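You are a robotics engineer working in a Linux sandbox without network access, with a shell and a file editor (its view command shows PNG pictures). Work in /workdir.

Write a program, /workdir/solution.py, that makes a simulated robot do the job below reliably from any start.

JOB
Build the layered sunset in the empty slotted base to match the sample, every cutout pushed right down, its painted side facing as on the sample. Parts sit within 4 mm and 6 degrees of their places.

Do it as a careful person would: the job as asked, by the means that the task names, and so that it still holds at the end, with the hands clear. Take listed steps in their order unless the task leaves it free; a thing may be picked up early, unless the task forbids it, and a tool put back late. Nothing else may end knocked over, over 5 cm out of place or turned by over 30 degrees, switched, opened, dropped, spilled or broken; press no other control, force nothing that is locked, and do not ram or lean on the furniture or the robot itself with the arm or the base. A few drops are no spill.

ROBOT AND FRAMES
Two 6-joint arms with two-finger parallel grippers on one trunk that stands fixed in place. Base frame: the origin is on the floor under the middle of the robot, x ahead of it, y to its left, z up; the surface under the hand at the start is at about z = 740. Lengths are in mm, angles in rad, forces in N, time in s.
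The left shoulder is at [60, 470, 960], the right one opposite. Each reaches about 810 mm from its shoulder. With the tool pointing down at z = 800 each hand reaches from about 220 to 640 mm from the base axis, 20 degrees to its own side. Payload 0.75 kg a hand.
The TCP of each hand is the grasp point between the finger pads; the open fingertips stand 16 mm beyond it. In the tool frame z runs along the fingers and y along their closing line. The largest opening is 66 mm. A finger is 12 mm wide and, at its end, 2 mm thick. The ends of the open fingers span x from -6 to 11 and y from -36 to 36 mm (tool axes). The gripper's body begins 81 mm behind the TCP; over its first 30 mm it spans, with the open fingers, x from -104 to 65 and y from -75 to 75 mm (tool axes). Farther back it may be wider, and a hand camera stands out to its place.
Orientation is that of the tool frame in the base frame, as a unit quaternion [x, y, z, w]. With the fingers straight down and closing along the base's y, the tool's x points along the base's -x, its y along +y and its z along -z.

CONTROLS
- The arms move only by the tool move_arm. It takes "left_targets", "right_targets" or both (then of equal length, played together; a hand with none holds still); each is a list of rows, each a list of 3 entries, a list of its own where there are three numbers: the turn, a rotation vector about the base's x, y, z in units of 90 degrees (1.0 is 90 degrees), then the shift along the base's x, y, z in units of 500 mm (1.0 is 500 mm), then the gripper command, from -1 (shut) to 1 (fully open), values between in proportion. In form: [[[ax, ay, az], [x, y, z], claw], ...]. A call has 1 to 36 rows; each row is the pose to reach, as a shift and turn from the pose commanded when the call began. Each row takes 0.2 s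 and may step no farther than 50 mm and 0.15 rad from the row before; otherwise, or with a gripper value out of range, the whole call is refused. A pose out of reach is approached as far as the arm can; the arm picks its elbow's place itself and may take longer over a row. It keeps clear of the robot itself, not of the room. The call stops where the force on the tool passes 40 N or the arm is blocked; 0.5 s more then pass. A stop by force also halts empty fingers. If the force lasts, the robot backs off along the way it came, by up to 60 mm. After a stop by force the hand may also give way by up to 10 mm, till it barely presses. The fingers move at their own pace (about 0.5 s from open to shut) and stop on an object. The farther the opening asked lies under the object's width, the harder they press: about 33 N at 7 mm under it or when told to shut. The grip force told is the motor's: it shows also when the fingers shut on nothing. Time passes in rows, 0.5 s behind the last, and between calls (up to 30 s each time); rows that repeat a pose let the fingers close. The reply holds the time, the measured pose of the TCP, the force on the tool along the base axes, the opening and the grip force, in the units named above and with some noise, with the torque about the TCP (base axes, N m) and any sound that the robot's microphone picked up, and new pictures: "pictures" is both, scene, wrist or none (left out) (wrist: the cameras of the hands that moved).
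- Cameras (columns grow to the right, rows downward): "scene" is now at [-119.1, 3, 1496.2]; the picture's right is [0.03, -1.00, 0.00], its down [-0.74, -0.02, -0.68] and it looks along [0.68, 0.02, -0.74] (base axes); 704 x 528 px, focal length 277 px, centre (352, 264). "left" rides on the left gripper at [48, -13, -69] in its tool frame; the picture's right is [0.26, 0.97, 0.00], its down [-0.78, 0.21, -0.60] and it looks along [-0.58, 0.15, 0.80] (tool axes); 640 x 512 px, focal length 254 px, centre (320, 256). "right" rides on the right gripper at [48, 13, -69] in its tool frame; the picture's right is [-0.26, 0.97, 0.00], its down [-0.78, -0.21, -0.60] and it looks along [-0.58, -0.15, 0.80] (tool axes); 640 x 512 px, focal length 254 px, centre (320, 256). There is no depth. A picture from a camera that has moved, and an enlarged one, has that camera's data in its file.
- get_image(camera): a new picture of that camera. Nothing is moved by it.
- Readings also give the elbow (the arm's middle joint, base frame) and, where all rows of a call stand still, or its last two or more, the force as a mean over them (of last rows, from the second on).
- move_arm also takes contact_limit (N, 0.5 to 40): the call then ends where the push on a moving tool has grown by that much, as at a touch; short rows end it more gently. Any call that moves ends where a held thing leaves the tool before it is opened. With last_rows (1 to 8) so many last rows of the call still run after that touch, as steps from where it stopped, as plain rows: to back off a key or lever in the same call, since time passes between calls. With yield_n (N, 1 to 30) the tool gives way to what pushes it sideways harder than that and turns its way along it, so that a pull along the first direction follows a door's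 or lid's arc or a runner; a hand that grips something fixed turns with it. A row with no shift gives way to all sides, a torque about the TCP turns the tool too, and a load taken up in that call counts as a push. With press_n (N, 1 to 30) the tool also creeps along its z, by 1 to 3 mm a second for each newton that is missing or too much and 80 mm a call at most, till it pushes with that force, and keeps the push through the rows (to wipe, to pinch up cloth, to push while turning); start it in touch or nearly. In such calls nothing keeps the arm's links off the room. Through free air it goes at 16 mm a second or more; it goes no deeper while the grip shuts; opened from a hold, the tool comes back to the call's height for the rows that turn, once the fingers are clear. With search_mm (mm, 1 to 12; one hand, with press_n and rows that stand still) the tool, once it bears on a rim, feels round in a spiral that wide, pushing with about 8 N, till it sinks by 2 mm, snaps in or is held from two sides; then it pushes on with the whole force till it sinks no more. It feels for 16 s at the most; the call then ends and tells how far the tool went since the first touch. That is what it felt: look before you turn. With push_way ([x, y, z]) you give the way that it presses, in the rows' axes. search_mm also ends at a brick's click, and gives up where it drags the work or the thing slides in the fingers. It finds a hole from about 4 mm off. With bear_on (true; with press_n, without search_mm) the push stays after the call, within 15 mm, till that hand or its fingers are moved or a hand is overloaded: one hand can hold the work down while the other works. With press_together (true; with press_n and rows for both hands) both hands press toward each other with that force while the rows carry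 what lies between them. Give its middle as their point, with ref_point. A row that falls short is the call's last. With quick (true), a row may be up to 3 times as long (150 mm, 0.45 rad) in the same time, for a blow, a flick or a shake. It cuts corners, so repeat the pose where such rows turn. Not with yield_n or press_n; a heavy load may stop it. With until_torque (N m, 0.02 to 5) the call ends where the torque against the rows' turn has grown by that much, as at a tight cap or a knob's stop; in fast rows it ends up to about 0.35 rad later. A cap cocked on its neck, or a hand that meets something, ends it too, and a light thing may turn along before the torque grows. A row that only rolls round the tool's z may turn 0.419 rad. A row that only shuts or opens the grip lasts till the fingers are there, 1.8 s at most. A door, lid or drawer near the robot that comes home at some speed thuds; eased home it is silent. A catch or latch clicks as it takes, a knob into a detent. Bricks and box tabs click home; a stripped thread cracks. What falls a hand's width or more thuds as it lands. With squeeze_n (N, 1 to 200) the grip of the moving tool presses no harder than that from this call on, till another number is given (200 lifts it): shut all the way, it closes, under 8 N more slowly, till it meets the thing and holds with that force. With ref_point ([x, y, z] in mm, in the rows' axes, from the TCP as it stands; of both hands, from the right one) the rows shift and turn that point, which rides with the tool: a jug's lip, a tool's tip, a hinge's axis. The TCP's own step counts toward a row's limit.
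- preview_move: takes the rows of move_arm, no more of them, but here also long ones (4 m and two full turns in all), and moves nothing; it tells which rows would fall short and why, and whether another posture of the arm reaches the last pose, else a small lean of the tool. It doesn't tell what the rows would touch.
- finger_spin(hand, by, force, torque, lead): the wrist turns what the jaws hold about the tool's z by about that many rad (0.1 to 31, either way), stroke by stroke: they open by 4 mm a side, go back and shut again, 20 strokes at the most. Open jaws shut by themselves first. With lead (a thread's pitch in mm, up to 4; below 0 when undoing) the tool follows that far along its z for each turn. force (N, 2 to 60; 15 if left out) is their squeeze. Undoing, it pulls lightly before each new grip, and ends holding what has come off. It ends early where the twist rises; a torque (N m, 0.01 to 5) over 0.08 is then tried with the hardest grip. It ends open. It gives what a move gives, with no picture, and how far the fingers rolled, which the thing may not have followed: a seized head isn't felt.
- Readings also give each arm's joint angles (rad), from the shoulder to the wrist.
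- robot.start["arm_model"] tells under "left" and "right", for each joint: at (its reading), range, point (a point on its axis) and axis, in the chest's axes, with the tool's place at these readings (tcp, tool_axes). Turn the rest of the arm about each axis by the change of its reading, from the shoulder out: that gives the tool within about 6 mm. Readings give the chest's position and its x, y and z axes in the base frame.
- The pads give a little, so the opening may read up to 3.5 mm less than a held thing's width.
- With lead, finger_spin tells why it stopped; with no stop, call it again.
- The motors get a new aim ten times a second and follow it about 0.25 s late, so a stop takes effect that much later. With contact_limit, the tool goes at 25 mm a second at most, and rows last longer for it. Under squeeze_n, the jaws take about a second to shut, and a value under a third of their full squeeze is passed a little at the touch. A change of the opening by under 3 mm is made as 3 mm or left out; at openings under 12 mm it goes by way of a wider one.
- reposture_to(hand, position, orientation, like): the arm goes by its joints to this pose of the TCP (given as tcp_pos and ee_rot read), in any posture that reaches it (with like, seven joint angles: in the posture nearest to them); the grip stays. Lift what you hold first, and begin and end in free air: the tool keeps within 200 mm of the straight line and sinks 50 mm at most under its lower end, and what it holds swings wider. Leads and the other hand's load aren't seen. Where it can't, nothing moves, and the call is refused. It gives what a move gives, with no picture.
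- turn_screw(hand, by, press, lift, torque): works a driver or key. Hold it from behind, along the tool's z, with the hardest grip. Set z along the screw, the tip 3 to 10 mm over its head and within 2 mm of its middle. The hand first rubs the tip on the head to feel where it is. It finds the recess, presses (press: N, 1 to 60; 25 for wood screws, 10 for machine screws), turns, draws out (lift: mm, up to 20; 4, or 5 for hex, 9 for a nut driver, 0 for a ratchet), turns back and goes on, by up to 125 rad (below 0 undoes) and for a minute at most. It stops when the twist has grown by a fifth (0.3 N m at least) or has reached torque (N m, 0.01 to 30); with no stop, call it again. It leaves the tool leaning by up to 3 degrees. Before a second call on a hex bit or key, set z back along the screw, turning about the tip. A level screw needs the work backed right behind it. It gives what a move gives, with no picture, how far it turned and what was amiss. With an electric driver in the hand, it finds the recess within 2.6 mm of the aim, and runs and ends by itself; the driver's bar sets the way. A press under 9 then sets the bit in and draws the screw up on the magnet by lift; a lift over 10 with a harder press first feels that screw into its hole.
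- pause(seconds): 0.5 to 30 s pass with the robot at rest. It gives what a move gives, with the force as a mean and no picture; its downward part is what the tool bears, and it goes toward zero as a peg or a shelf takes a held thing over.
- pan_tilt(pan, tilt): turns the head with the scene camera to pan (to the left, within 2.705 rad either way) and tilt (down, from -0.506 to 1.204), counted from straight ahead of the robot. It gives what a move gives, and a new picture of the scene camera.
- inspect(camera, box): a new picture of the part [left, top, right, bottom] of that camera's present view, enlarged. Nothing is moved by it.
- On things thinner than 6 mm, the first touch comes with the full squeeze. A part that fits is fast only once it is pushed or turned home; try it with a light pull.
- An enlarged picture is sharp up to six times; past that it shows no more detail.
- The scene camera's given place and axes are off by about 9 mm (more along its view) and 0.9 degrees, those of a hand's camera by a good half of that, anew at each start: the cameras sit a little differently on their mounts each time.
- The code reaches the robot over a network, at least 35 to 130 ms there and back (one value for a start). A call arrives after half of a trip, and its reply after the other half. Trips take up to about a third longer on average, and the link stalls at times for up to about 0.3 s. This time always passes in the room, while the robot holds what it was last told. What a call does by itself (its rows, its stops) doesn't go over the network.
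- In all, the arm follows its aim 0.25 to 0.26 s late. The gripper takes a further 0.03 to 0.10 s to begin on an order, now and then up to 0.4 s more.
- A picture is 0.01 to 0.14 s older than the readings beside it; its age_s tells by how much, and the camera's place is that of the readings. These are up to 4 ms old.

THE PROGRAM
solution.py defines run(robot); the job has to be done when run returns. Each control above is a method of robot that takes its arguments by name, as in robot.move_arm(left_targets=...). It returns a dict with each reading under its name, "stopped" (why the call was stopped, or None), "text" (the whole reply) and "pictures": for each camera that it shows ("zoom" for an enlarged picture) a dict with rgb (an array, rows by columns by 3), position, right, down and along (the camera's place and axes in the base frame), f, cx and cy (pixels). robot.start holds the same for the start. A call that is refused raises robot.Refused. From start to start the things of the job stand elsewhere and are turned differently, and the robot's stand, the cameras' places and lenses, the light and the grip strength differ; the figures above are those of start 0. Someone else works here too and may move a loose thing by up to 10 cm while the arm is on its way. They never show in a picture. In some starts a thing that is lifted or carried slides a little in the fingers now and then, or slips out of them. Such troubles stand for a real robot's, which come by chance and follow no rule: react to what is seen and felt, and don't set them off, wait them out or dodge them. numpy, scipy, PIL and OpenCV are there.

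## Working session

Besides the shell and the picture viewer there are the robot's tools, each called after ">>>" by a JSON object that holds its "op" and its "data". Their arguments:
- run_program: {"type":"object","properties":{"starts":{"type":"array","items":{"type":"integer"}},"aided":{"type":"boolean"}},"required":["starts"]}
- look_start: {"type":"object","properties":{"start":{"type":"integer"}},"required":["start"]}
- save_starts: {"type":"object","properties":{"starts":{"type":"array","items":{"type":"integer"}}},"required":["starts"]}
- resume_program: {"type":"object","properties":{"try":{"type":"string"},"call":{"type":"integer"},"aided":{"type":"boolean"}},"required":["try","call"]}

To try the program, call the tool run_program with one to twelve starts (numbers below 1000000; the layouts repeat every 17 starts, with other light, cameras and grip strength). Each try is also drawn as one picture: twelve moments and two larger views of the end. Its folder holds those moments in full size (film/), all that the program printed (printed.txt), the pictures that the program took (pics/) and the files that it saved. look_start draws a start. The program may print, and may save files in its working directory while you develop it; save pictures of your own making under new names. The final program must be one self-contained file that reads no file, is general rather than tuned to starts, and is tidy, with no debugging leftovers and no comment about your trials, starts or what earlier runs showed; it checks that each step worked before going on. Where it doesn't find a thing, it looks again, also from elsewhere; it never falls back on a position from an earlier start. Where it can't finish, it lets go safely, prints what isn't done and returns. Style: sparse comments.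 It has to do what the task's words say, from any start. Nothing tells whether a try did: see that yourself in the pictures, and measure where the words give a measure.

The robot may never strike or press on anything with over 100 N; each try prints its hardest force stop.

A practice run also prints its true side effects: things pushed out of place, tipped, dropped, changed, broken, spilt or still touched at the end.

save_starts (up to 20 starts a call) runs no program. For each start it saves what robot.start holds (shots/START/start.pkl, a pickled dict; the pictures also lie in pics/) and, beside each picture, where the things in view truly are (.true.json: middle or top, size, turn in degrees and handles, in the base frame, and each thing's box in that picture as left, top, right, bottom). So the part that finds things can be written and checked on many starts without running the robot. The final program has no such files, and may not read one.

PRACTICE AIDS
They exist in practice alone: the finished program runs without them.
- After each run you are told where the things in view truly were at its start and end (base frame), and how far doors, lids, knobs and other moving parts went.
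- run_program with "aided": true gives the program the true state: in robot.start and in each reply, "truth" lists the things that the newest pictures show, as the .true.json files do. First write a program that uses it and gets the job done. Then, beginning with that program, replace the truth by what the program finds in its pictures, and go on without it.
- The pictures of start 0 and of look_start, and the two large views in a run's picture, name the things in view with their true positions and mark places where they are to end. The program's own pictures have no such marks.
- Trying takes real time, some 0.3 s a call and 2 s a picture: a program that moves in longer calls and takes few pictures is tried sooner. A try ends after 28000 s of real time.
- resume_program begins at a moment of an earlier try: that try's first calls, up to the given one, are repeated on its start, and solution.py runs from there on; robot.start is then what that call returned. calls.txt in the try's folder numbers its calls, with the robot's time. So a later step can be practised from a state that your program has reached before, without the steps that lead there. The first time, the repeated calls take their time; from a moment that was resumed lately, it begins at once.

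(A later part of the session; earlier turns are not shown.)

```bash
cd /workdir/dev; cat src/i_plan.py src/i_relay.py
```

```text
# ---------------------------------------------------------------- choosing grasps and ways

OPEN = 17.0  # the opening with which the fingers come and go
STRADDLE = 21.0  # that with which they go round the wall of the base
HIGH = 930.0  # above everything that stands in a block
FARTHEST = 598.0
HOPELESS = 50.0
LIFTS = np.array([shift(0, 0, z) for z in (0, 12, 24, 38)])


def strain(stretch):
    cost = ((stretch - stretch.clip(290, 490)) / 50) ** 2 + ((stretch - 570).clip(0) / 7) ** 2
    return np.where(stretch < FARTHEST, cost, HOPELESS)


def crowding(room):
    return np.where(room > 2.5, (9 / room.clip(1)) ** 2, HOPELESS)


def toward(arm, point, tilt, swing):
    """A tip pose at the point, with the hand and its camera leaning about towards the arm's shoulder."""
    x, y = point[:2] - arm.root[:2, 3]
    return flat((*point[:2], np.arctan2(y, x) + swing), point[2]) @ about(1, np.pi - tilt)


def squared(hold):
    """The hold once the pads lie flat on the piece's faces."""
    turn = np.cross(hold[:3, 1], Y * np.sign(hold[1, 1]))
    return pose(rot(turn / np.sinc(np.arccos(min(abs(hold[1, 1]), 1)) / np.pi)) @ hold[:3, :3], hold[:3, 3] * [1, 0, 1])


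def upright_holds(shape):
    """Tip poses on a cutout from above, and what speaks against each."""
    options = list(itertools.product(shape.grips, (0, np.pi), range(3, 40, 7), (0, -5, 5)))
    return (np.array([shift(x, 0, z) @ about(0, lean * DEG) @ about(2, flip) @ about(1, np.pi - tilt * DEG)
                      for (x, z), flip, tilt, lean in options]),
            np.array([(x / 60) ** 2 + (tilt / 28) ** 2 + 3 * (lean != 0) for (x, z), _, tilt, lean in options]))


def unwise(arm, piece, holds):
    """The cost of holds that bring the hand against the piece, or that are like those tried on it before."""
    costs = HOPELESS * (clearance(arm.body, holds, [(piece.shape, SAME)])[0] < 5)
    for tried in piece.tried:
        costs += 12 * np.exp(-((place(holds, [-150 * UP, 0 * UP]) - place(tried, [-150 * UP, 0 * UP])) ** 2 @ [1, 1, 1]
                               @ [60.0 ** -2, 30.0 ** -2]))
    return costs


class Grasps:
    """The ways in which one arm can take a piece to a slot. holds are tip poses on the piece."""

    def __init__(self, arm, piece, slot, plan):
        self.arm, self.piece, self.slot, self.plan = arm, piece, slot, plan
        self.skin = np.r_[arm.body, finger_skin(OPEN)]
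        holds, costs = upright_holds(piece.shape)
        costs += strain(arm.stretch(piece.pose() @ LIFTS[-1] @ holds)) + unwise(arm, piece, holds)
        good = (costs < HOPELESS) & in_range(arm.joints(piece.pose() @ holds))
        self.holds, self.costs = holds[good], costs[good]
        self.carried = np.array([squared(hold) for hold in self.holds]).reshape(-1, 4, 4)
        self.at_block = self.crowd(piece.pose(), self.holds, plan.fixed + moved(plan.base.pose(), plan.base.model()))
        in_base = [(s.shape, s.at) for s in plan.slots] + plan.base.model()[1:]
        rooms = np.min([clearance(self.skin, slot.at @ T @ self.carried, in_base) for T in LIFTS], 0)
        rooms[plan.slots.index(slot)] = np.inf
        self.at_base = np.r_[crowding(rooms[:len(plan.slots)]), [crowding(rooms[len(plan.slots):].min(0, initial=25))]]

    def crowd(self, at, holds, fixed):
        """What each waiting piece costs each hold by being near, and in a last row what the fixed items cost."""
        waiting = self.plan.waiting
        tips = (at @ LIFTS[:, None] @ holds).reshape(-1, 4, 4)
        rooms = self.arm.room(self.arm.joints(tips), self.skin, [(p.shape, p.pose()) for p in waiting] + fixed)
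        gaze = np.linspace(inv(self.arm.fingers)[:3, 3], 20 * UP, 12)
        rooms[-1] = np.minimum(rooms[-1], clearance(gaze, tips, [(PLATE, SAME)], 35.0)[0] - 10)
        rooms = rooms.reshape(len(rooms), len(LIFTS), len(holds)).min(1)
        rooms[waiting.index(self.piece)] = np.inf
        return crowding(np.r_[rooms[:len(waiting)], [rooms[len(waiting):].min(0)]])

    def reach(self, base):
        wrists = place(self.slot.at @ LIFTS[-1] @ self.carried, [(0, 0, -HAND - TIP[2, 3])])[:, 0]
        return self.costs + strain(norm(place(base, wrists) - self.arm.root[:3, 3]))

    def least_crowding(self):
        """The crowding that no order of the work avoids."""
        pairs = [np.minimum(self.at_block[k], self.at_base[j]) for k, p in enumerate(self.plan.waiting)
                 for j, s in enumerate(self.plan.slots) if p.kind == s.kind]
        return np.max(pairs + [self.at_block[-1], self.at_base[-1]], 0)

    def weigh(self, base):
        """The likeliest holds, their costs, and the crowding by each waiting piece and each filled slot."""
        costs = self.reach(base)
        order = np.argsort(costs + self.least_crowding())[:14]
        order = order[costs[order] < HOPELESS]
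        by_piece = np.maximum(self.at_block[:, order], self.crowd(base @ self.slot.at, self.carried[order], self.plan.fixed))
        return self.holds[order], costs[order], by_piece, self.at_base[:, order]


class Plan:
    """Which arm takes which of the waiting pieces to which of the empty slots, how, and in what order."""

    def __init__(self, arms, base, slots, waiting, fixed):
        self.base, self.slots, self.waiting, self.fixed = base, slots, waiting, fixed
        self.grasps = [Grasps(arm, p, s, self) for s in slots for p in waiting if p.kind == s.kind for arm in arms]

    def bounds(self, poses):
        """For each pose of the base, about the least that the work can cost."""
        least = np.full((len(self.slots), len(poses)), HOPELESS)
        for g in self.grasps:
            k = self.slots.index(g.slot)
            least[k] = np.minimum(least[k], (g.reach(poses) + g.least_crowding()).min(1, initial=HOPELESS))
        return least.sum(0)

    def steps(self, base):
        """The cheapest order of the work with the base at that pose, as (cost, grasps, hold) for each slot."""
        weighed = [(g, *g.weigh(base)) for g in self.grasps]
        choices = [[k for k, p in enumerate(self.waiting) if p.kind == s.kind] for s in self.slots]
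        return min((self.order(weighed, list(pairing)) for pairing in itertools.product(*choices)
                    if len(set(pairing)) == len(pairing)), key=total)

    def order(self, weighed, pairing):
        n = len(pairing)
        states = np.arange(2 ** n)
        done = states[:, None] >> np.arange(n) & 1
        tables, ways = [[np.full((2 ** n, 1), HOPELESS)] for _ in pairing], [[(None, None)] for _ in pairing]
        for g, holds, costs, by_piece, by_slot in weighed:
            k = self.slots.index(g.slot)
            if g.piece is self.waiting[pairing[k]]:
                crowd = np.where(done[..., None], by_slot[:-1], by_piece[pairing]).max(1)
                tables[k].append(costs + np.maximum(crowd, np.maximum(by_piece[-1], by_slot[-1])))
                ways[k] += [(g, hold) for hold in holds]
        tables = [np.hstack(table) for table in tables]
        early = 0.02 * np.arange(n) * (n - done.sum(1))[:, None] / n
        cost = np.where(done, np.inf, np.array([table.min(1) for table in tables]).T + early)
        after, rest = states[:, None] | 1 << np.arange(n), np.zeros(2 ** n)
        for _ in range(n):
            rest[:-1] = (cost + rest[after]).min(1)[:-1]
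        state, steps = 0, []
        for _ in range(n):
            k = (cost[state] + rest[after[state]]).argmin()
            steps.append((tables[k][state].min(), *ways[k][tables[k][state].argmin()]))
            state = after[state, k]
        return steps


def total(steps):
    return sum(cost for cost, _, _ in steps)


def apart(board, spots, other):
    """How far the board, at each of the spots, is from another stand's board."""
    gaps = []
    yaws = spots[..., 2], other.spot()[2]
    dx, dy = np.moveaxis(spots[..., :2] - other.spot()[:2], -1, 0)
    for angle in (yaws[0], yaws[0] + np.pi / 2, yaws[1], yaws[1] + np.pi / 2):
        gaps.append(abs(dx * np.cos(angle) + dy * np.sin(angle)) - sum(
            b.high[0] * abs(np.cos(angle - yaw)) + b.high[1] * abs(np.sin(angle - yaw))
            for b, yaw in zip((board, other.board), yaws)))
    return np.max(gaps, 0)


def free_spots(stand, spots, others, front):
    """Where the stand is on the table and off the others, or at least no worse off than it is now."""
    def gaps(at):
        near = at[..., 0] - stand.board.high[0] * abs(np.cos(at[..., 2])) - stand.board.high[1] * abs(np.sin(at[..., 2]))
        return np.stack([near - front] + [apart(stand.board, at, other) - 10 for other in others], -1)

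    return (gaps(spots) > gaps(stand.spot()).clip(None, 0) - 2).all(-1)


def slide_way(stand, spot, others, front):
    """The corners of a free way from where the stand is to the spot, or None."""
    here, t = stand.spot(), np.linspace(0, 1, 10)[:, None, None]
    corners = (here + spot) / 2 + grid(span(90, 15), span(90, 15), span(20, 10) * DEG)
    free = free_spots(stand, np.r_[here + (corners - here) * t, corners + (spot - corners) * t], others, front).all(0)
    if free.any():
        return [corners[free][norm((corners[free] - (here + spot) / 2) * [1, 1, 150]).argmin()], spot]


def best_way(plan, others, front):
    """The way to the best spot for the base, and what the work will cost there."""
    base = plan.base
    spots = base.spot() + grid(span(300, 14), span(210, 14), span(30, 10) * DEG)
    spots = spots[free_spots(base, spots, others, front) & (spots[:, 0] < 500)]
    effort = norm((spots - base.spot()) * [0.01, 0.01, 8])
    bounds = plan.bounds(flat(spots, BASE.top)) + effort
    best, least, tried = None, np.inf, 0
    while tried < 5 and bounds.min(initial=np.inf) < least:
        k = bounds.argmin()
        way = slide_way(base, spots[k], others, front)
        bounds[norm((spots - spots[k]) * [1, 1, 150]) < (30 if way else 15)] = np.inf
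        if way:
            cost, tried = total(plan.steps(flat(spots[k], BASE.top))) + effort[k], tried + 1
            if cost < least:
                best, least = way, cost
    return best, least


def handle(arms, base, spots, items):
    """The arm and hold on the wall between a long slot and the edge with which the base is best drawn through the spots."""
    poses, best = flat(spots, BASE.top), (HOPELESS, None, None)
    options = list(itertools.product([s[:2] for s in BASE.slots if abs(s[1]) > 50 and s[2] > 10], (0, np.pi), range(5, 40, 6)))
    holds = np.array([flat((x, y + np.sign(y) * (STRADDLE / 2 + 1), flip)) @ shift(0.07 * tilt, 0, 0)
                      @ about(1, np.pi - tilt * DEG) for (x, y), flip, tilt in options])
    steps = np.diff(spots, axis=0)[:, None] * [1, 1, 80]
    rub, (x, y, _) = steps / norm(steps)[..., None].clip(1e-6), np.moveaxis(poses[1:, :3, :3] @ holds[:, :3, 3].T, 1, 0)
    lever = abs(80 * rub[..., 2] - x * rub[..., 1] + y * rub[..., 0])  # with which the friction twists the grip
    for arm in arms:
        skin = arm.skin(STRADDLE)
        rooms = [arm.room(arm.joints(T @ lift @ holds), skin, items + moved(T, base.model()[1:])).min(0)
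                 for T in poses for lift in LIFTS[::3]]
        costs = np.array([(tilt / 25) ** 2 for _, _, tilt in options]) + (lever.mean(0) / 40) ** 2
        costs += crowding(np.min(rooms, 0) - 2) + strain(arm.stretch(poses[:, None] @ holds)).max(0)
        best = min(best, (costs.min(), arm, holds[costs.argmin()]), key=lambda option: option[0])
    return best[1:]


def exits(arm, T, skin, items):
    """Ways from a tip pose, straight up and then back: (cost, joint angles on the way up, those at the end)."""
    column = np.array([shift(0, 0, z) @ T for z in range(0, 260, 10)])
    q = arm.joints(column)
    room = arm.room(q, skin, items).min(0)
    usable = np.cumprod(in_range(q) & (room >= min(room[0], 4) - 3)) > 0
    usable[0] = True
    lowest = place(T, skin)[:, 2].min()
    top = min(usable.sum() - 1, max(0, int((HIGH - lowest) / 10) + 1))
    inward = (arm.root[:3, 3] - T[:3, 3]) * [1, 1, 0]
    ways = []
    for k in sorted({top, top * 3 // 4, top // 2, top // 4}):
        for up, back in ((0, 0), (25, 35), (60, 70), (110, 130), (0, 70)):
            end = shift(*(inward / norm(inward) * back + UP * up)) @ column[k]
            if back and not in_range(arm.joints(end)):
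                continue
            cost = max(0, HIGH - lowest - 10 * k - up) + 0.15 * (up + back) + 0.3 * max(0, arm.stretch(end) - 570)
            ways.append((cost, q[:k + 1], arm.joints(end)))
    return sorted(ways, key=lambda way: way[0])


def wriggle(arm, T, skin, items):
    """A way like those of exits that also turns the hand, sought step by step."""
    rng, ways, costs = np.random.default_rng(0), arm.joints(T)[None, None], np.zeros(1)
    for _ in range(30):
        ways, costs = np.repeat(ways, 64 // len(ways), 0), np.repeat(costs, 64 // len(ways))
        tips = shift(0, 0, 4) @ arm.tip(ways[:, -1]) @ twist(rng.normal(size=(64, 6)) * ([4] * 3 + [0.02] * 3))
        q, low = arm.joints(tips), (HIGH - place(tips, skin)[..., 2].min(1)).clip(0)
        costs = costs + crowding(arm.room(q, skin, items).min(0))
        best = np.argsort(costs + 0.25 * low + 0.2 * (arm.stretch(tips) - 550).clip(0))[:8]
        ways, costs = np.concatenate([ways, q[:, None]], 1)[best], costs[best]
        if low[best[0]] == 0:
            break
    return [(0, ways[0], ways[0, -1])]


def route(arm, goal, opening, items):
    """Joint angles up from where the arm is, over to above the goal, and down to it."""
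    skin, known = arm.skin(opening), {}

    def room(a, b):
        key = a.tobytes() + b.tobytes()
        if key not in known:
            known[key] = arm.room(np.r_[[a], arm.sweep(a, b, 14)], skin, items).min()
        return known[key]

    best, most, ups, downs = None, 3.0, [], []
    for find in (exits, wriggle):
        if most < 8:
            ups, downs = find(arm, arm.tip(), skin, items) + ups, find(arm, goal, skin, items) + downs
        pairs = sorted(itertools.product(ups, downs), key=lambda pair: pair[0][0] + pair[1][0])
        for (_, rise, high), (_, fall, above) in pairs[:150]:
            if most < 16 and (least := min(room(rise[-1], high), room(fall[-1], above))) > most:
                if (least := min(least, room(high, above))) > most:
                    best, most = (rise, high, above, fall), least
    if best is None:
        raise Trouble(f"the {arm.name} arm has no clear way")
    rise, high, above, fall = best
    return ([*rise[1:4], *rise[5::2], rise[-1], *arm.sweep(rise[-1], high, 25), *arm.sweep(high, above, 40)],
            [*arm.sweep(above, fall[-1], 25), *fall[::2][::-1]])
# ---------------------------------------------------------------- getting a fallen cutout upright into a hand

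SWAP = 8.0  # the cost of passing it from hand to hand
AWAY = np.array([shift(0, 0, -z) for z in (0, 25, 50)])


def opening_for(width):
    return min(width + 18, 66)


def all_holds(shape):
    """Tip poses on a cutout from every side, the width between the fingers at each, and what speaks against each."""
    middle, pad = shape.middle, grid((-4, 0, 4), [0], (-2, -7, -12))
    rim = shape.ring(int(np.clip(len(shape.edges) / 40, 20, 40)))[1:]
    holds = [(hold, THICK, cost) for hold, cost in zip(*upright_holds(shape))]
    for point, turn in itertools.product(rim, np.arange(0, 360, 24) * DEG):
        T = shift(*point) @ about(1, turn) @ shift(0, 0, 14)
        if shape.solid(place(T, pad), 0).mean() > 0.75 and not shape.solid(place(T, [(0, 0, -22)]), 0)[0]:
            holds += [(T @ about(0, lean * DEG) @ about(2, flip), THICK, 3 + (norm(T[:3, 3] - middle) / 60) ** 2 + (lean / 12) ** 2)
                      for flip in (0, np.pi) for lean in (0, -12, 12, -24, 24)]
    for (x, z, turn, width), face, flip, tilt, lean, depth in itertools.product(
            shape.pinches, (-1, 1), (0, np.pi), (0, -12, 12, -25, 25, -40, 40), (0, -10, 10), (3, 10)):
        T = shift(x, 0, z) @ about(1, -turn * DEG) @ about(0, face * np.pi / 2) @ about(2, np.pi / 2 + flip)
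        holds.append((T @ about(1, tilt * DEG) @ about(0, lean * DEG) @ shift(0, 0, depth), width,
                      (norm(T[:3, 3] - middle) / 40) ** 2 + (width / 45) ** 4 + (tilt / 25) ** 2 + (lean / 5) ** 2 + 10 / depth))
    return map(np.array, zip(*holds))


def varied(holds, costs, count):
    """The indices of the cheapest few holds that are unlike one another."""
    marks, costs, chosen = place(holds, [(0, 0, 0), (8, 0, -30)]), costs.copy(), []
    while len(chosen) < count and costs.min() < HOPELESS:
        chosen.append(costs.argmin())
        costs[norm(marks - marks[chosen[-1]]).max(1) < 11] = HOPELESS
    return chosen


def setting_room(arm, at, holds, items):
    """The hand's clearance in setting a piece down at that pose with each of the holds; nil if it cannot."""
    tips, room = at @ LIFTS[:, None] @ holds, np.zeros(len(holds))
    able = (holds[:, 2, 2] < -0.7) & (abs(holds[:, 1, 1]) > 0.8) & (arm.stretch(tips[-1]) < FARTHEST + 6)
    if able.any():
        room[able] = np.min([arm.room(arm.joints(T[able]), np.r_[arm.body, finger_skin(OPEN)], items).min(0) for T in tips], 0)
    return room


def meeting(giver, given, taker, taken, piece, items):
    """The cost and the pose of the piece with which one hand best holds it out to the other."""
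    rng, n, shape = np.random.default_rng(0), 12000, piece.shape
    tips = flat(rng.uniform((350, -150, -np.pi), (500, 150, np.pi), (n, 3)), rng.uniform(HIGH + 20, HIGH + 150, n))
    poses, costs = tips @ about(1, np.pi - rng.uniform(0, 1.6, n)) @ about(2, rng.uniform(0, 2 * np.pi, n)) @ inv(given), 0
    for arm, hold in ((giver, given), (taker, taken)):
        tips = poses @ hold
        costs += strain(arm.stretch(tips)) + 3 * (1 + tips[:, 2, 2]) + (tips[:, 2, 3] - HIGH) / 150
        costs += 6 * (((2 * arm.joints(tips) - LOWEST - HIGHEST) / (HIGHEST - LOWEST)) ** 6).sum(1)
    if abs(given[1, 1]) < 0.8:  # between its edges it swings round, unless it is kept as level as it has borne to be
        lever = np.cross(shape.middle - given[:3, 3], given[:3, 1]) * shape.weight
        costs += ((abs(poses[:, 2, :3] @ lever) - abs(piece.pose()[2, :3] @ lever)).clip(0) / 10) ** 2
    best = np.argsort(costs)[:30]
    poses, costs, items = poses[best], costs[best], items + [(TABLE, SAME)]
    rooms = [arm.room(arm.joints(poses @ hold @ back), np.r_[arm.body, finger_skin(40)], items).min(0)
             for arm, hold in ((giver, given), (taker, taken)) for back in AWAY]
    costs += crowding(np.min(rooms + [clearance(shape.skin(8), poses, items).min(0)], 0) - 15)
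    return costs.min(), poses[costs.argmin()]


class Relay:
    """How a piece gets from any hold to one of the goals (pose, extra cost), by way of the other hand if need be."""

    def __init__(self, arms, piece, goals, items):
        self.piece, self.items, self.other = piece, items, dict(zip(arms, arms[::-1]))
        self.holds, self.widths, costs = all_holds(piece.shape)
        self.costs = {arm: costs + unwise(arm, piece, self.holds) for arm in arms}
        self.square = (self.widths == THICK) & (abs(self.holds[:, 1, 1]) > 0.999)
        self.direct, self.onward = {}, {}
        carried = np.array([squared(hold) if width == THICK else hold for hold, width in zip(self.holds, self.widths)])
        for arm in arms:
            self.direct[arm] = np.min([crowding(setting_room(arm, at, carried, items)) + extra
                                       + strain(arm.stretch(at @ LIFTS[-1] @ carried)) for at, extra in goals], 0)
        for arm, other in self.other.items():
            last = np.where(self.square, self.costs[other] + self.direct[other], HOPELESS)
            self.onward[arm] = self.costs[arm] + np.min([self.direct[arm]] + [
                SWAP + last[k] + self.beside(other, self.holds[k], THICK) for k in varied(self.holds, last, 5)], 0)

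    def beside(self, arm, hold, width):
        """What each hold costs the other hand by being near the arm's."""
        skin, costs = np.r_[self.other[arm].body[::2], finger_skin(opening_for(THICK))], np.full(len(self.holds), HOPELESS)
        boxes = [(box, hold) for box in arm.boxes + finger_boxes(opening_for(width))]
        costs[self.square] = crowding(np.min([clearance(skin, self.holds[self.square] @ T, boxes).min(0) for T in AWAY], 0) - 2)
        return costs

    def passing(self, giver, hold, width):
        """The cost of the best way on through the other hand, that hand's hold, and the piece's pose as they meet."""
        taker, ways = self.other[giver], [(HOPELESS, None, None)]
        costs = self.onward[taker] + self.beside(giver, hold, width)
        for k in varied(self.holds, costs, 4):
            cost, at = meeting(giver, hold, taker, self.holds[k], self.piece, self.items)
            ways.append((SWAP + 0.5 * (costs[k] + cost) if cost < HOPELESS else HOPELESS, self.holds[k], at))
        return min(ways, key=lambda way: way[0])

    def picking(self):
        """The cost, arm, hold and width with which the piece is best taken up from where it lies."""
        tips, ways = self.piece.pose() @ self.holds, [(HOPELESS, None, None, None)]
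        for arm in self.other:
            costs = self.costs[arm] + strain(arm.stretch(shift(0, 0, 30) @ tips)) + 4 * (1 + tips[:, 2, 2])
            costs += HOPELESS * ~in_range(arm.joints(tips))
            for width in np.unique(self.widths[costs < HOPELESS]):
                some, skin = (self.widths == width) & (costs < HOPELESS), arm.skin(opening_for(width))
                near = shift(0, 0, -2 if width == THICK else -7)
                costs[some] += crowding(np.min([arm.room(arm.joints(T), skin, self.items + [(TABLE, SAME)]).min(0) for T in (
                    tips[some] @ near, tips[some] @ AWAY[1], shift(0, 0, 30) @ tips[some])], 0))
            for k in varied(self.holds, costs + self.direct[arm], 1):
                ways.append((costs[k] + self.direct[arm][k], arm, self.holds[k], self.widths[k]))
            for k in varied(self.holds, costs, 4):
                if costs[k] + SWAP < min(way[0] for way in ways):
                    onward = self.passing(arm, self.holds[k], self.widths[k])[0]
                    ways.append((max(0.5 * costs[k] + onward, onward), arm, self.holds[k], self.widths[k]))
        return min(ways, key=lambda way: way[0])


def way_out(arm, items):
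    """The shift by which what the arm has just taken up comes free best."""
    ways = np.c_[grid(span(2, 0.5), span(2, 0.5)), np.ones(81)]
    ways, tips = 35 * ways / norm(ways)[:, None], np.tile(arm.tip(), (6, len(ways), 1, 1))
    tips[..., :3, 3] += np.linspace(0.15, 1, 6)[:, None, None] * ways
    rooms = [arm.room(arm.joints(T), arm.skin(arm.opening), items).clip(None, 5).sum(0) for T in tips]
    return shift(*ways[(sum(rooms) + 0.3 * ways[:, 2]).argmax()])


def vantage(arms, point, eyes, items):
    """An arm and a tip pose from which its camera looks at the point, otherwise than from the eyes."""
    options, best = grid(np.arange(-0.3, 0.9, 0.15), span(0.4, 0.2), span(1.5, 0.75)), (np.inf,)
    for arm in arms:
        tips = np.array([toward(arm, point, tilt, 0) @ about(0, lean) @ about(2, swing)
                         @ shift(30, 0, (point[2] - HIGH - 30) / np.cos(tilt) / np.cos(lean)) for tilt, lean, swing in options])
        costs = strain(arm.stretch(tips)) + crowding(arm.room(arm.joints(tips), arm.skin(66), items).min(0) - 15)
        costs += norm(options * [3, 2, 0.4]) ** 2 + sum(6 * np.exp(-(norm(tips[:, :3, 3] - eye[:3, 3]) / 80) ** 2) for eye in eyes)
        best = min(best, (costs.min(), arm, tips[costs.argmin()]), key=lambda option: option[0])
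    return best[1:]
```

```bash
cd /workdir/runs/038_start2; ls | head -30; ls | wc -l; grep -n "SURVEY\|TROUBLE\|DROP\|LOCATE\|PICK\|FETCH\|SLID\|INSERT\|HAND" log.txt | cut -c1-260 | head -120
```

```text
calls.txt
film
film.png
log.txt
o004z.jpg
o005z.jpg
o006z.jpg
o014l.jpg
o023r.jpg
o025l.jpg
o026l.jpg
o028l.jpg
o030l.jpg
o031l.jpg
o032l.jpg
o033l.jpg
o034l.jpg
o035l.jpg
o039r.jpg
o040r.jpg
o041r.jpg
o044r.jpg
o045r.jpg
o047r.jpg
o048r.jpg
o051r.jpg
o054l.jpg
o055l.jpg
o056l.jpg
o059l.jpg
326
10:SURVEY [('base', array([476.5,  98.6, -30.5])), ('block 1', array([ 449. ,  416.9, -112.2])), ('block 2', array([ 545.2, -265.5,  -73.6])), ('sample', array([745.8, 137.9, -83.7]))] 215.0
38:SLIDE [478.1  79.5 -31.4] -> [324.1 -18.5 -61.4]
39:  HANDLE left [ 15.6 -67.5   0. ] [0.39, 0.0, -0.92] 7
71:SLID [329.4 -15.9 -59.1]
73:FETCH wave right hold [-17.   0.   8.] z [0.05, 0.0, -1.0] D 464 cpu 17
82: INSERT wave D 468
111:FETCH short pine left hold [ 0.  0. 32.] z [0.17, 0.0, -0.98] D 344 cpu 21
120: INSERT short pine D 479
150:FETCH lighthouse left hold [ 0.  0. 52.] z [0.62, 0.0, -0.79] D 506 cpu 26
163:DROP lighthouse 31 43
164:TROUBLE #79 the lighthouse has slipped from the fingers
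170:SURVEY [('base', array([322.3, -20.5, -60.7])), ('block 1', array([ 455.4,  398.5, -113.5])), ('block 2', array([ 539.5, -285.4,  -74.9])), ('sample', array([746.4, 114.2, -85.2]))] 215.0
171:LOCATE lighthouse [333.3 -93.9 964.3]
186:LOCATED #87 lighthouse ('lighthouse from place 2 of block 1', array([352.5,  -3.6, 767.4]), 'normal 1')
187:PICK lighthouse left w 22.5 hold [ 0.  3. 23.] z [0.0, 1.0, 0.0] at [334.3  10.5 764.2] down 1 D 535 cpu 38
196:HAND_OVER from left 21.1
271:HANDED [36.9, 5.3]
272: INSERT lighthouse D 447
302:FETCH hill left hold [-20.   0.  20.] z [0.05, 0.0, -1.0] D 382 cpu 54
312: INSERT hill D 462
341:FETCH sailboat right hold [ 1.  0. 47.] z [-0.05, 0.0, -1.0] D 516 cpu 59
354:DROP sailboat 12 30
355:TROUBLE #140 the sailboat has slipped from the fingers
361:SURVEY [('base', array([321.7, -20.9, -60.7])), ('block 1', array([ 455.4,  397.9, -113.6])), ('block 2', array([ 537.8, -286. ,  -75. ])), ('sample', array([745.7, 113. , -85. ]))] 215.0
362:LOCATE sailboat [ 502.8 -216.8  947.8]
376:LOCATED #147 sailboat ('sailboat from place 3 of block 2', array([ 537.1, -285.7,  760.6]), 'normal 89')
377:PICK sailboat right w 6.0 hold [13.1  0.  29.2] z [-0.2, 0.21, -0.96] at [ 540.2 -298.5  789.8] down 17 D 465 cpu 76
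386: INSERT sailboat D 458
415:FETCH cloud right hold [ 0.  0. 81.] z [-0.17, 0.0, -0.98] D 523 cpu 81
417:TROUBLE #162 the block 2 is not where it was
424:SURVEY [('base', array([321.7, -20.5, -60.7])), ('block 1', array([ 455.7,  398.4, -113.7])), ('block 2', array([ 540.2, -287. ,  -79.1])), ('sample', array([745.7, 113. , -85.1]))] 215.0
425:FETCH cloud right hold [ 0.  0. 81.] z [0.41, 0.0, -0.91] D 519 cpu 86
438: INSERT cloud D 560
474:FETCH mountain right hold [-22.   0.  36.] z [-0.29, 0.0, -0.96] D 565 cpu 92
483: INSERT mountain D 503
516:FETCH sun right hold [ 0.  0. 80.] z [-0.41, 0.0, -0.91] D 520 cpu 99
527:DROP sun 5 28
528:TROUBLE #209 the sun has slipped from the fingers
534:SURVEY [('base', array([321.3, -20.2, -60.8])), ('block 1', array([ 455.8,  398.7, -113.7])), ('block 2', array([ 539.7, -286.6,  -79. ])), ('sample', array([746.1, 113.4, -85.1]))] 215.0
535:LOCATE sun [ 523.8 -198.1  893. ]
549:LOCATED #216 sun ('sun from place 2 of block 2', array([ 521.9, -196.7,  764.2]), 'normal 89')
550:PICK sun right w 6.0 hold [18.3  0.  68.1] z [-0.57, 0.21, -0.79] at [ 521.4 -199.3  834.6] down 26 D 472 cpu 114
559: INSERT sun D 493
590:FETCH cloud left hold [ 0.  0. 81.] z [0.05, 0.0, -1.0] D 419 cpu 119
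599: INSERT cloud D 487
629:FETCH sky left hold [-40.   0. 115.] z [0.17, 0.0, -0.98] D 494 cpu 125
640:DROP sky 13 36
641:TROUBLE #255 the sky has slipped from the fingers
650:SURVEY [('base', array([319.7, -20.7, -61.2])), ('block 1', array([ 455.6,  398.7, -113.5])), ('block 2', array([483.3, -34.1, -65.5])), ('sample', array([745.9, 113.5, -85.2]))] 215.0
651:LOCATE sky [508.1 301.6 944.3]
656:TROUBLE #263 the block 2 is not where it was
666:LOCATED #265 sky ('sky from place 1 of block 1', array([503.5, 377.7, 769.2]), 'normal 86')
667:PICK sky left w 6.0 hold [ 40.   0. 115.] z [0.41, 0.0, -0.91] at [483.  352.8 886.7] down 29 D 469 cpu 143
676: INSERT sky D 521
746:TROUBLE #299 a move was stopped: stopped in row 3 (left hand): the force on the tool passed its limit at 44 N (the readings are from after the stop); the commanded pose is now the measured one
753:SURVEY [('base', array([319.8, -21. , -61.2])), ('block 1', array([ 454.6,  398.7, -113.5])), ('block 2', array([461.6,   7.1, -54.3])), ('sample', array([745.8, 113.3, -84.9]))] 215.0
754: INSERT sky D 479
790:FETCH sky left hold [  0.   0. 125.] z [0.41, 0.0, -0.91] D 495 cpu 162
799: INSERT sky D 486
869:TROUBLE #348 a move was stopped: stopped in row 4 (left hand): the force on the tool passed its limit at 42 N (the readings are from after the stop); the commanded pose is now the measured one
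876:SURVEY [('base', array([320. , -21.4, -61.2])), ('block 1', array([ 454.6,  398.7, -113.4])), ('block 2', array([461.4,   6. , -53.6])), ('sample', array([746.1, 113.6, -85.2]))] 215.0
877: INSERT sky D 454
898:TROUBLE #359 a move was stopped: stopped in row 4 (left hand): the force on the tool passed its limit at 45 N (the readings are from after the stop); the commanded pose is now the measured one
905:SURVEY [('base', array([319.7, -20.8, -61.2])), ('block 1', array([ 454.6,  398.9, -113.4])), ('block 2', array([461.9,   6. , -53.9])), ('sample', array([746.1, 113.7, -85.2]))] 215.0
906: INSERT sky D 491
938:FETCH sky left hold [-40.   0. 115.] z [0.62, 0.0, -0.79] D 524 cpu 181
947: INSERT sky D 395
1036:TROUBLE #412 a move was stopped: stopped in row 3 (left hand): the force on the tool passed its limit at 43 N (the readings are from after the stop); the commanded pose is now the measured one
1043:SURVEY [('base', array([320.1, -21.4, -61.4])), ('block 1', array([ 455. ,  398.9, -113.4])), ('block 2', array([462.2,   5.3, -54.4])), ('sample', array([746.3, 113.5, -85.2]))] 215.0
1044: INSERT sky D 519
1093:FETCH sky left hold [  0.   0. 125.] z [0.05, 0.0, -1.0] D 479 cpu 197
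1102: INSERT sky D 565
1183:TROUBLE #469 a move was stopped: stopped in row 4 (left hand): the force on the tool passed its limit at 41 N (the readings are from after the stop); the commanded pose is now the measured one
1190:SURVEY [('base', array([319.8, -21. , -61.3])), ('block 1', array([ 455.3,  399.1, -113.5])), ('block 2', array([461.8,   5.3, -54.4])), ('sample', array([746.2, 113.7, -85.2]))] 215.0
1191: INSERT sky D 524
1205:TROUBLE #477 a move was stopped: stopped in row 4 (left hand): the force on the tool passed its limit at 48 N (the readings are from after the stop); the commanded pose is now the measured one
1212:SURVEY [('base', array([319.8, -20.7, -61.2])), ('block 1', array([ 455.3,  399.5, -113.5])), ('block 2', array([462.3,   6.2, -54.1])), ('sample', array([746.2, 113.9, -85.3]))] 215.0
1213: INSERT sky D 476
1259:FETCH sky left hold [ 40.   0. 115.] z [0.62, 0.0, -0.79] D 490 cpu 214
1270: INSERT sky D 473
1296:TROUBLE #512 a move was stopped: stopped in row 6 (left hand): the force on the tool passed its limit at 40 N (the readings are from after the stop); the commanded pose is now the measured one
1303:SURVEY [('base', array([320. , -20.8, -61.2])), ('block 1', array([ 455.3,  399.5, -113.4])), ('block 2', array([464.4,   8.3, -48.6])), ('sample', array([746.2, 113.9, -85.2]))] 215.0
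1304: INSERT sky D 467
1318:TROUBLE #520 a move was stopped: stopped in row 3 (left hand): the force on the tool passed its limit at 42 N (the readings are from after the stop); the commanded pose is now the measured one
1325:SURVEY [('base', array([320.1, -20.9, -61.2])), ('block 1', array([ 455.4,  399.5, -113.4])), ('block 2', array([463.1,   7.4, -51.2])), ('sample', array([746.4, 114.1, -85.2]))] 215.0
1326:HAND_OVER from left 5.3
1343:HANDED [21.1, 5.3]
1344: INSERT sky D 508
1426:TROUBLE #564 the base is not where it was
1434:SURVEY [('base', array([320.5, -20.9, -61.1])), ('block 1', array([ 455.6,  399.4, -113.4])), ('block 2', array([454.9,  -1.6, -60.2])), ('sample', array([746.4, 113.7, -85.2]))] 215.0
1435:HAND_OVER from right 5.3
1446:TROUBLE #574 the sky from place 1 of block 1 is not where it was
1465:HANDED [5.3, 21.1]
1466: INSERT sky D 537
1534:TROUBLE #616 a move was stopped: stopped in row 4 (left hand): the force on the tool passed its limit at 44 N (the readings are from after the stop); the commanded pose is now the measured one
1541:SURVEY [('base', array([320.9, -20.5, -61.1])), ('block 1', array([ 455.4,  399.7, -113.4])), ('block 2', array([462.8,   5.5, -53.9])), ('sample', array([746.6, 114.2, -84.7]))] 215.0
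1542: INSERT sky D 458
1578:SLIDE [320.9 -20.5 -61.1] -> [264.9 161.5 -91.1]
1579:TROUBLE #630 the hands find no hold on the base
1580:SLID [320.9 -20.5 -61.1]
1586:SURVEY [('base', array([321.2, -21.1, -61.1])), ('block 1', array([ 455.1,  399.1, -113.2])), ('block 2', array([454.6,   1.1, -60.2])), ('sample', array([746.3, 113.6, -84.3]))] 215.0
1587:SLIDE [321.2 -21.1 -61.1] -> [265.2 160.9 -91.1]
1588:TROUBLE #632 the hands find no hold on the base
1589:SLID [321.2 -21.1 -61.1]
1594:SURVEY [('base', array([321.4, -21.4, -61.1])), ('block 1', array([ 455.4,  398.8, -113.2])), ('block 2', array([471. ,  -5.4, -66.2])), ('sample', array([746.9, 113.9, -85.2]))] 215.0
1595:SLIDE [321.4 -21.4 -61.1] -> [265.4 160.6 -91.1]
1596:TROUBLE #633 the hands find no hold on the base
1597:SLID [321.4 -21.4 -61.1]
1602:SURVEY [('base', array([321.2, -20.9, -61.1])), ('block 1', array([ 455.4,  399. , -113.3])), ('block 2', array([462.9,   4.4, -54.8])), ('sample', array([746.9, 114.3, -85.2]))] 215.0
1603:SLIDE [321.2 -20.9 -61.1] -> [265.2 161.1 -91.1]
1604:TROUBLE #634 the hands find no hold on the base
1605:SLID [321.2 -20.9 -61.1]
1610:SURVEY [('base', array([321.4, -20.5, -61.2])), ('block 1', array([ 455.7,  399.4, -113.3])), ('block 2', array([463.9,   5.3, -54.6])), ('sample', array([747.1, 114.5, -85.2]))] 215.0
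1611:SLIDE [321.4 -20.5 -61.2] -> [265.4 161.5 -91.2]
1612:TROUBLE #635 the hands find no hold on the base
1613:SLID [321.4 -20.5 -61.2]
1618:SURVEY [('base', array([321.4, -20.1, -61.2])), ('block 1', array([ 455.9,  399.8, -113.3])), ('block 2', array([463.4,   5.7, -54.7])), ('sample', array([746.7, 114.4, -85. ]))] 215.0
1619:SLIDE [321.4 -20.1 -61.2] -> [265.4 161.9 -91.2]
1620:TROUBLE #636 the hands find no hold on the base
1621:SLID [321.4 -20.1 -61.2]
```

View /workdir/runs/038_start2/film.png

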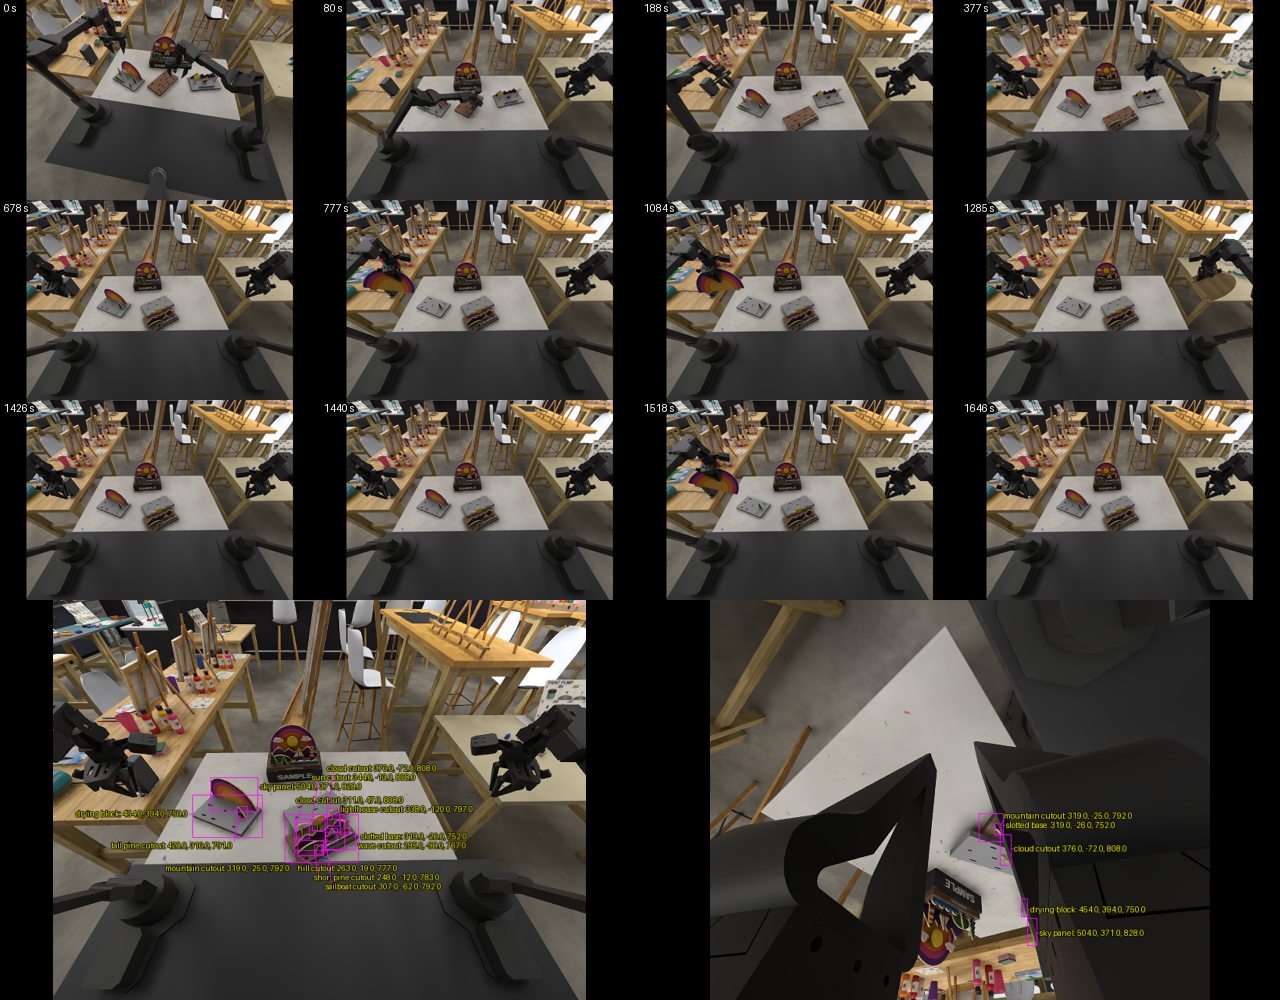

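```bash
cd /workdir/runs/038_start2; sed -n 534,592p log.txt | cut -c1-220; cat printed.txt | tail -5 | cut -c1-400
```

```text
SURVEY [('base', array([321.3, -20.2, -60.8])), ('block 1', array([ 455.8,  398.7, -113.7])), ('block 2', array([ 539.7, -286.6,  -79. ])), ('sample', array([746.1, 113.4, -85.1]))] 215.0
LOCATE sun [ 523.8 -198.1  893. ]
  #213 r n12 miss [ 0.6 -2.4 -2. ] [-5  3  2  0  1  2] [ 1  1 -1  0 -1  1] 
  #214 r n2 miss [ 1.3 -1.3  1.3] [-5  1 -5  2  5 -8] [ 1 -1 -1  0  0 -1] 
   #214 sight base 0.89 n200 [ 0.2  0.   0.4 -0.1  0.   0.1]
   #214 sight block 1 none
   #214 sight block 2 0.93 n288 [ 0.   0.5 -0.   0.  -0.   0. ]
   #214 sight sample 0.88 n472 [ 0.5 -0.4  0.7  0.   0.1 -0.2]
  #215 r n14 miss [-1.6  1.8 -1. ] [ 4  2 -1  3 -1 -1] [ 1  1  1 -1  0  1] 
  #216 r n2 miss [ 0.  -1.2  0.6] [ 0 -1  1 -3  4  2] [-1 -1  0 -1  0  1] 
   #216 sight base none
   #216 sight block 1 none
   #216 sight block 2 0.87 n173 [-0.1 -0.3  0.1  0.  -0.   0. ]
   #216 sight sample none
  SEEK paint 3.7 ['0.96/149', '0.96/109', '0.92/109'] [ 519.4 -186.9  807.5]
LOCATED #216 sun ('sun from place 2 of block 2', array([ 521.9, -196.7,  764.2]), 'normal 89')
PICK sun right w 6.0 hold [18.3  0.  68.1] z [-0.57, 0.21, -0.79] at [ 521.4 -199.3  834.6] down 26 D 472 cpu 114
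  #217 r n27 miss [ 0.1 -0.7  0.3] [ 0  0 -2 -6  2  7] [-1  1 -1  1 -1 -1] 
   #217 sight sun from place 2 of block 2 0.97 n118 [ 0.2 -0.   0.6  0.1  0.1  0.3]
  #218 r n6 miss [-0.3  0.1  1. ] [ 0 -4  5  4 -4 -6] [ 0  1  1  1 -1 -1] 
   #218 sight sun from place 2 of block 2 0.95 n150 [ 0.1 -0.2 -1.  -0.1 -0.2  0.1]
  #219 r n5 miss [ 0.3 -1.3 -0.3] [-3 -1  4  3 -4 -2] [ 1  1 -1  1 -1 -1] 
   #219 sight sun from place 2 of block 2 0.97 n182 [-0.2  0.3  0.4  0.   0.   0. ]
    GRASP [ 1.7  0.2 -0.1] [-3.9, -2.0, 0.3]
  #221 r n9 miss [-3.6 -1.1 -9.1] [ 1 14  4 -2  4  4] [ 0 -1 -1 -1  1  1] 
 INSERT sun D 493
  #222 r n17 miss [-2.1  2.2 -3.4] [ 7  5  1 -4 -4 -1] [ 1  1 -1  1  1 -1] 
   #222 sight base 0.58 n128 [-0.1 -0.6 -0.1 -0.1 -0.  -0.1]
  #223 r n9 miss [ 2.7 -0.9  2.6] [-6 -4  0  4 -1 -3] [-1  1  1  1 -1 -1] 
   #223 sight base 0.68 n510 [ 0.3 -1.4 -0.1  0.1 -0.1 -0.5]
   #223 piece sun 0.38 n16 [-0.  -0.1 -0.  -0.3  0.   0.1]
   #223 piece sun 0.33 n14 [-0.4 -0.   0.5 -0.2  1.5  0.1]
    scores 0.16 0.18 [-2.1  0.1  1.   0.   1.5  0. ]
    SIDE None 0.49 board 0.75 piece 0.97 n172 [-2.5 -0.   0.4 -0.  23.1 -0.2]
   #224 piece sun 0.90 n43 [ 0.   0.  -0.   0.1 -0.   0. ]
   #224 TAB [[-31.2, 4.3, 35.6]] [ 0.3 23.4  0.1] w 4.7 F [-0.3, 0.9, 1.1]
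  #225 r n3 miss [0.2 1.4 1.5] [ 1  0 -4  0  0 -1] [ 1  1  1  1 -1 -1] 
    HOVER [[-1.1, 0.6, 5.0]]
  #226 r n5 miss [-0.4  0.7  2.8] [ 2 -5  0 -2  2  0] [-1  1  1  1 -1 -1] 
   #226 sight base 0.65 n532 [-0.3 -0.   0.4  0.1 -0.  -0.2]
   #226 piece sun 0.91 n39 [ 0.  -0.  -0.  -0.2 -0.   0.1]
   #226 piece sun 0.88 n38 [ 0.2 -0.   0.9 -0.3 -0.3  0.1]
    scores 0.66 0.67 [ 0.5 -0.1  0.8 -0.1 -0.3  0. ]
   #226 TAB [[-0.6, -0.1, -4.7]] [-0.1  0.   0.4] w 4.7 F [0.3, 0.9, 4.0]
  #227 r n4 miss [-0.2 -0.5 -0.5] [ 0  1  0 -1  2  1] [ 0  1  1  1 -1  0] 
   #227 sight base 0.63 n522 [-0.  -0.3 -0.1  0.1 -0.1  0. ]
   #227 piece sun 0.94 n32 [-0.1 -0.   0.  -0.4  0.   0.1]
   #227 piece sun 0.97 n33 [ 0.8 -0.   1.2 -0.3  0.3  0.1]
    scores 0.65 0.67 [ 0.6 -0.2  1.3 -0.1  0.2  0.1]
   #227 TAB [[0.3, -0.6, -14.3]] [-0.3  0.1 -0.1] w 4.7 F [0.8, 0.6, 9.2]
  #228 r n1 miss [-0.1 -0.1  0.1] [ 0 -2  3 -1 -3  2] [0 0 0 0 0 0] 
  #230 r n4 miss [-0.3 -1.  -1.4] [-1  3 -1  1  4  4] [ 0 -1 -1 -1  1  1] 
   #230 sight base 0.74 n710 [-0.1 -0.2 -0.3 -0.  -0.  -0.1]
   #230 piece sun 0.97 n119 [ 0.2  0.2  0.4 -0.3 -0.3  0.2]
    PROUD 0.3
  #231 r n21 miss [2.  0.1 1.6] [-2  3 -7  2 -2 -6] [-1 -1  1 -1  1 -1] 
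FETCH cloud left hold [ 0.  0. 81.] z [0.05, 0.0, -1.0] D 419 cpu 119
  #232 l n9 miss [ 1.8  1.4 -1.4] [ 5 10 -9 -2  5  6] [-1  1 -1 -1 -1  1] 
   #232 sight block 1 0.90 n523 [ 0.4  0.5  0.1  0.  -0.   0. ]
Looking again: a move was stopped: stopped in row 1 (left hand): the force on the tool passed its limit at 40 N (the readings are from after the stop); the commanded pose is now the measured one
Looking again: a move was stopped: stopped in row 4 (left hand): the force on the tool passed its limit at 41 N (the readings are from after the stop); the commanded pose is now the measured one
Looking again: a move was stopped: stopped in row 4 (left hand): the force on the tool passed its limit at 44 N (the readings are from after the stop); the commanded pose is now the measured one
Not done; missing from the base: sky, tall pine
calls 743 cpu 319 placed 9 fell ['sky', 'lighthouse', 'sun', 'sailboat']
```

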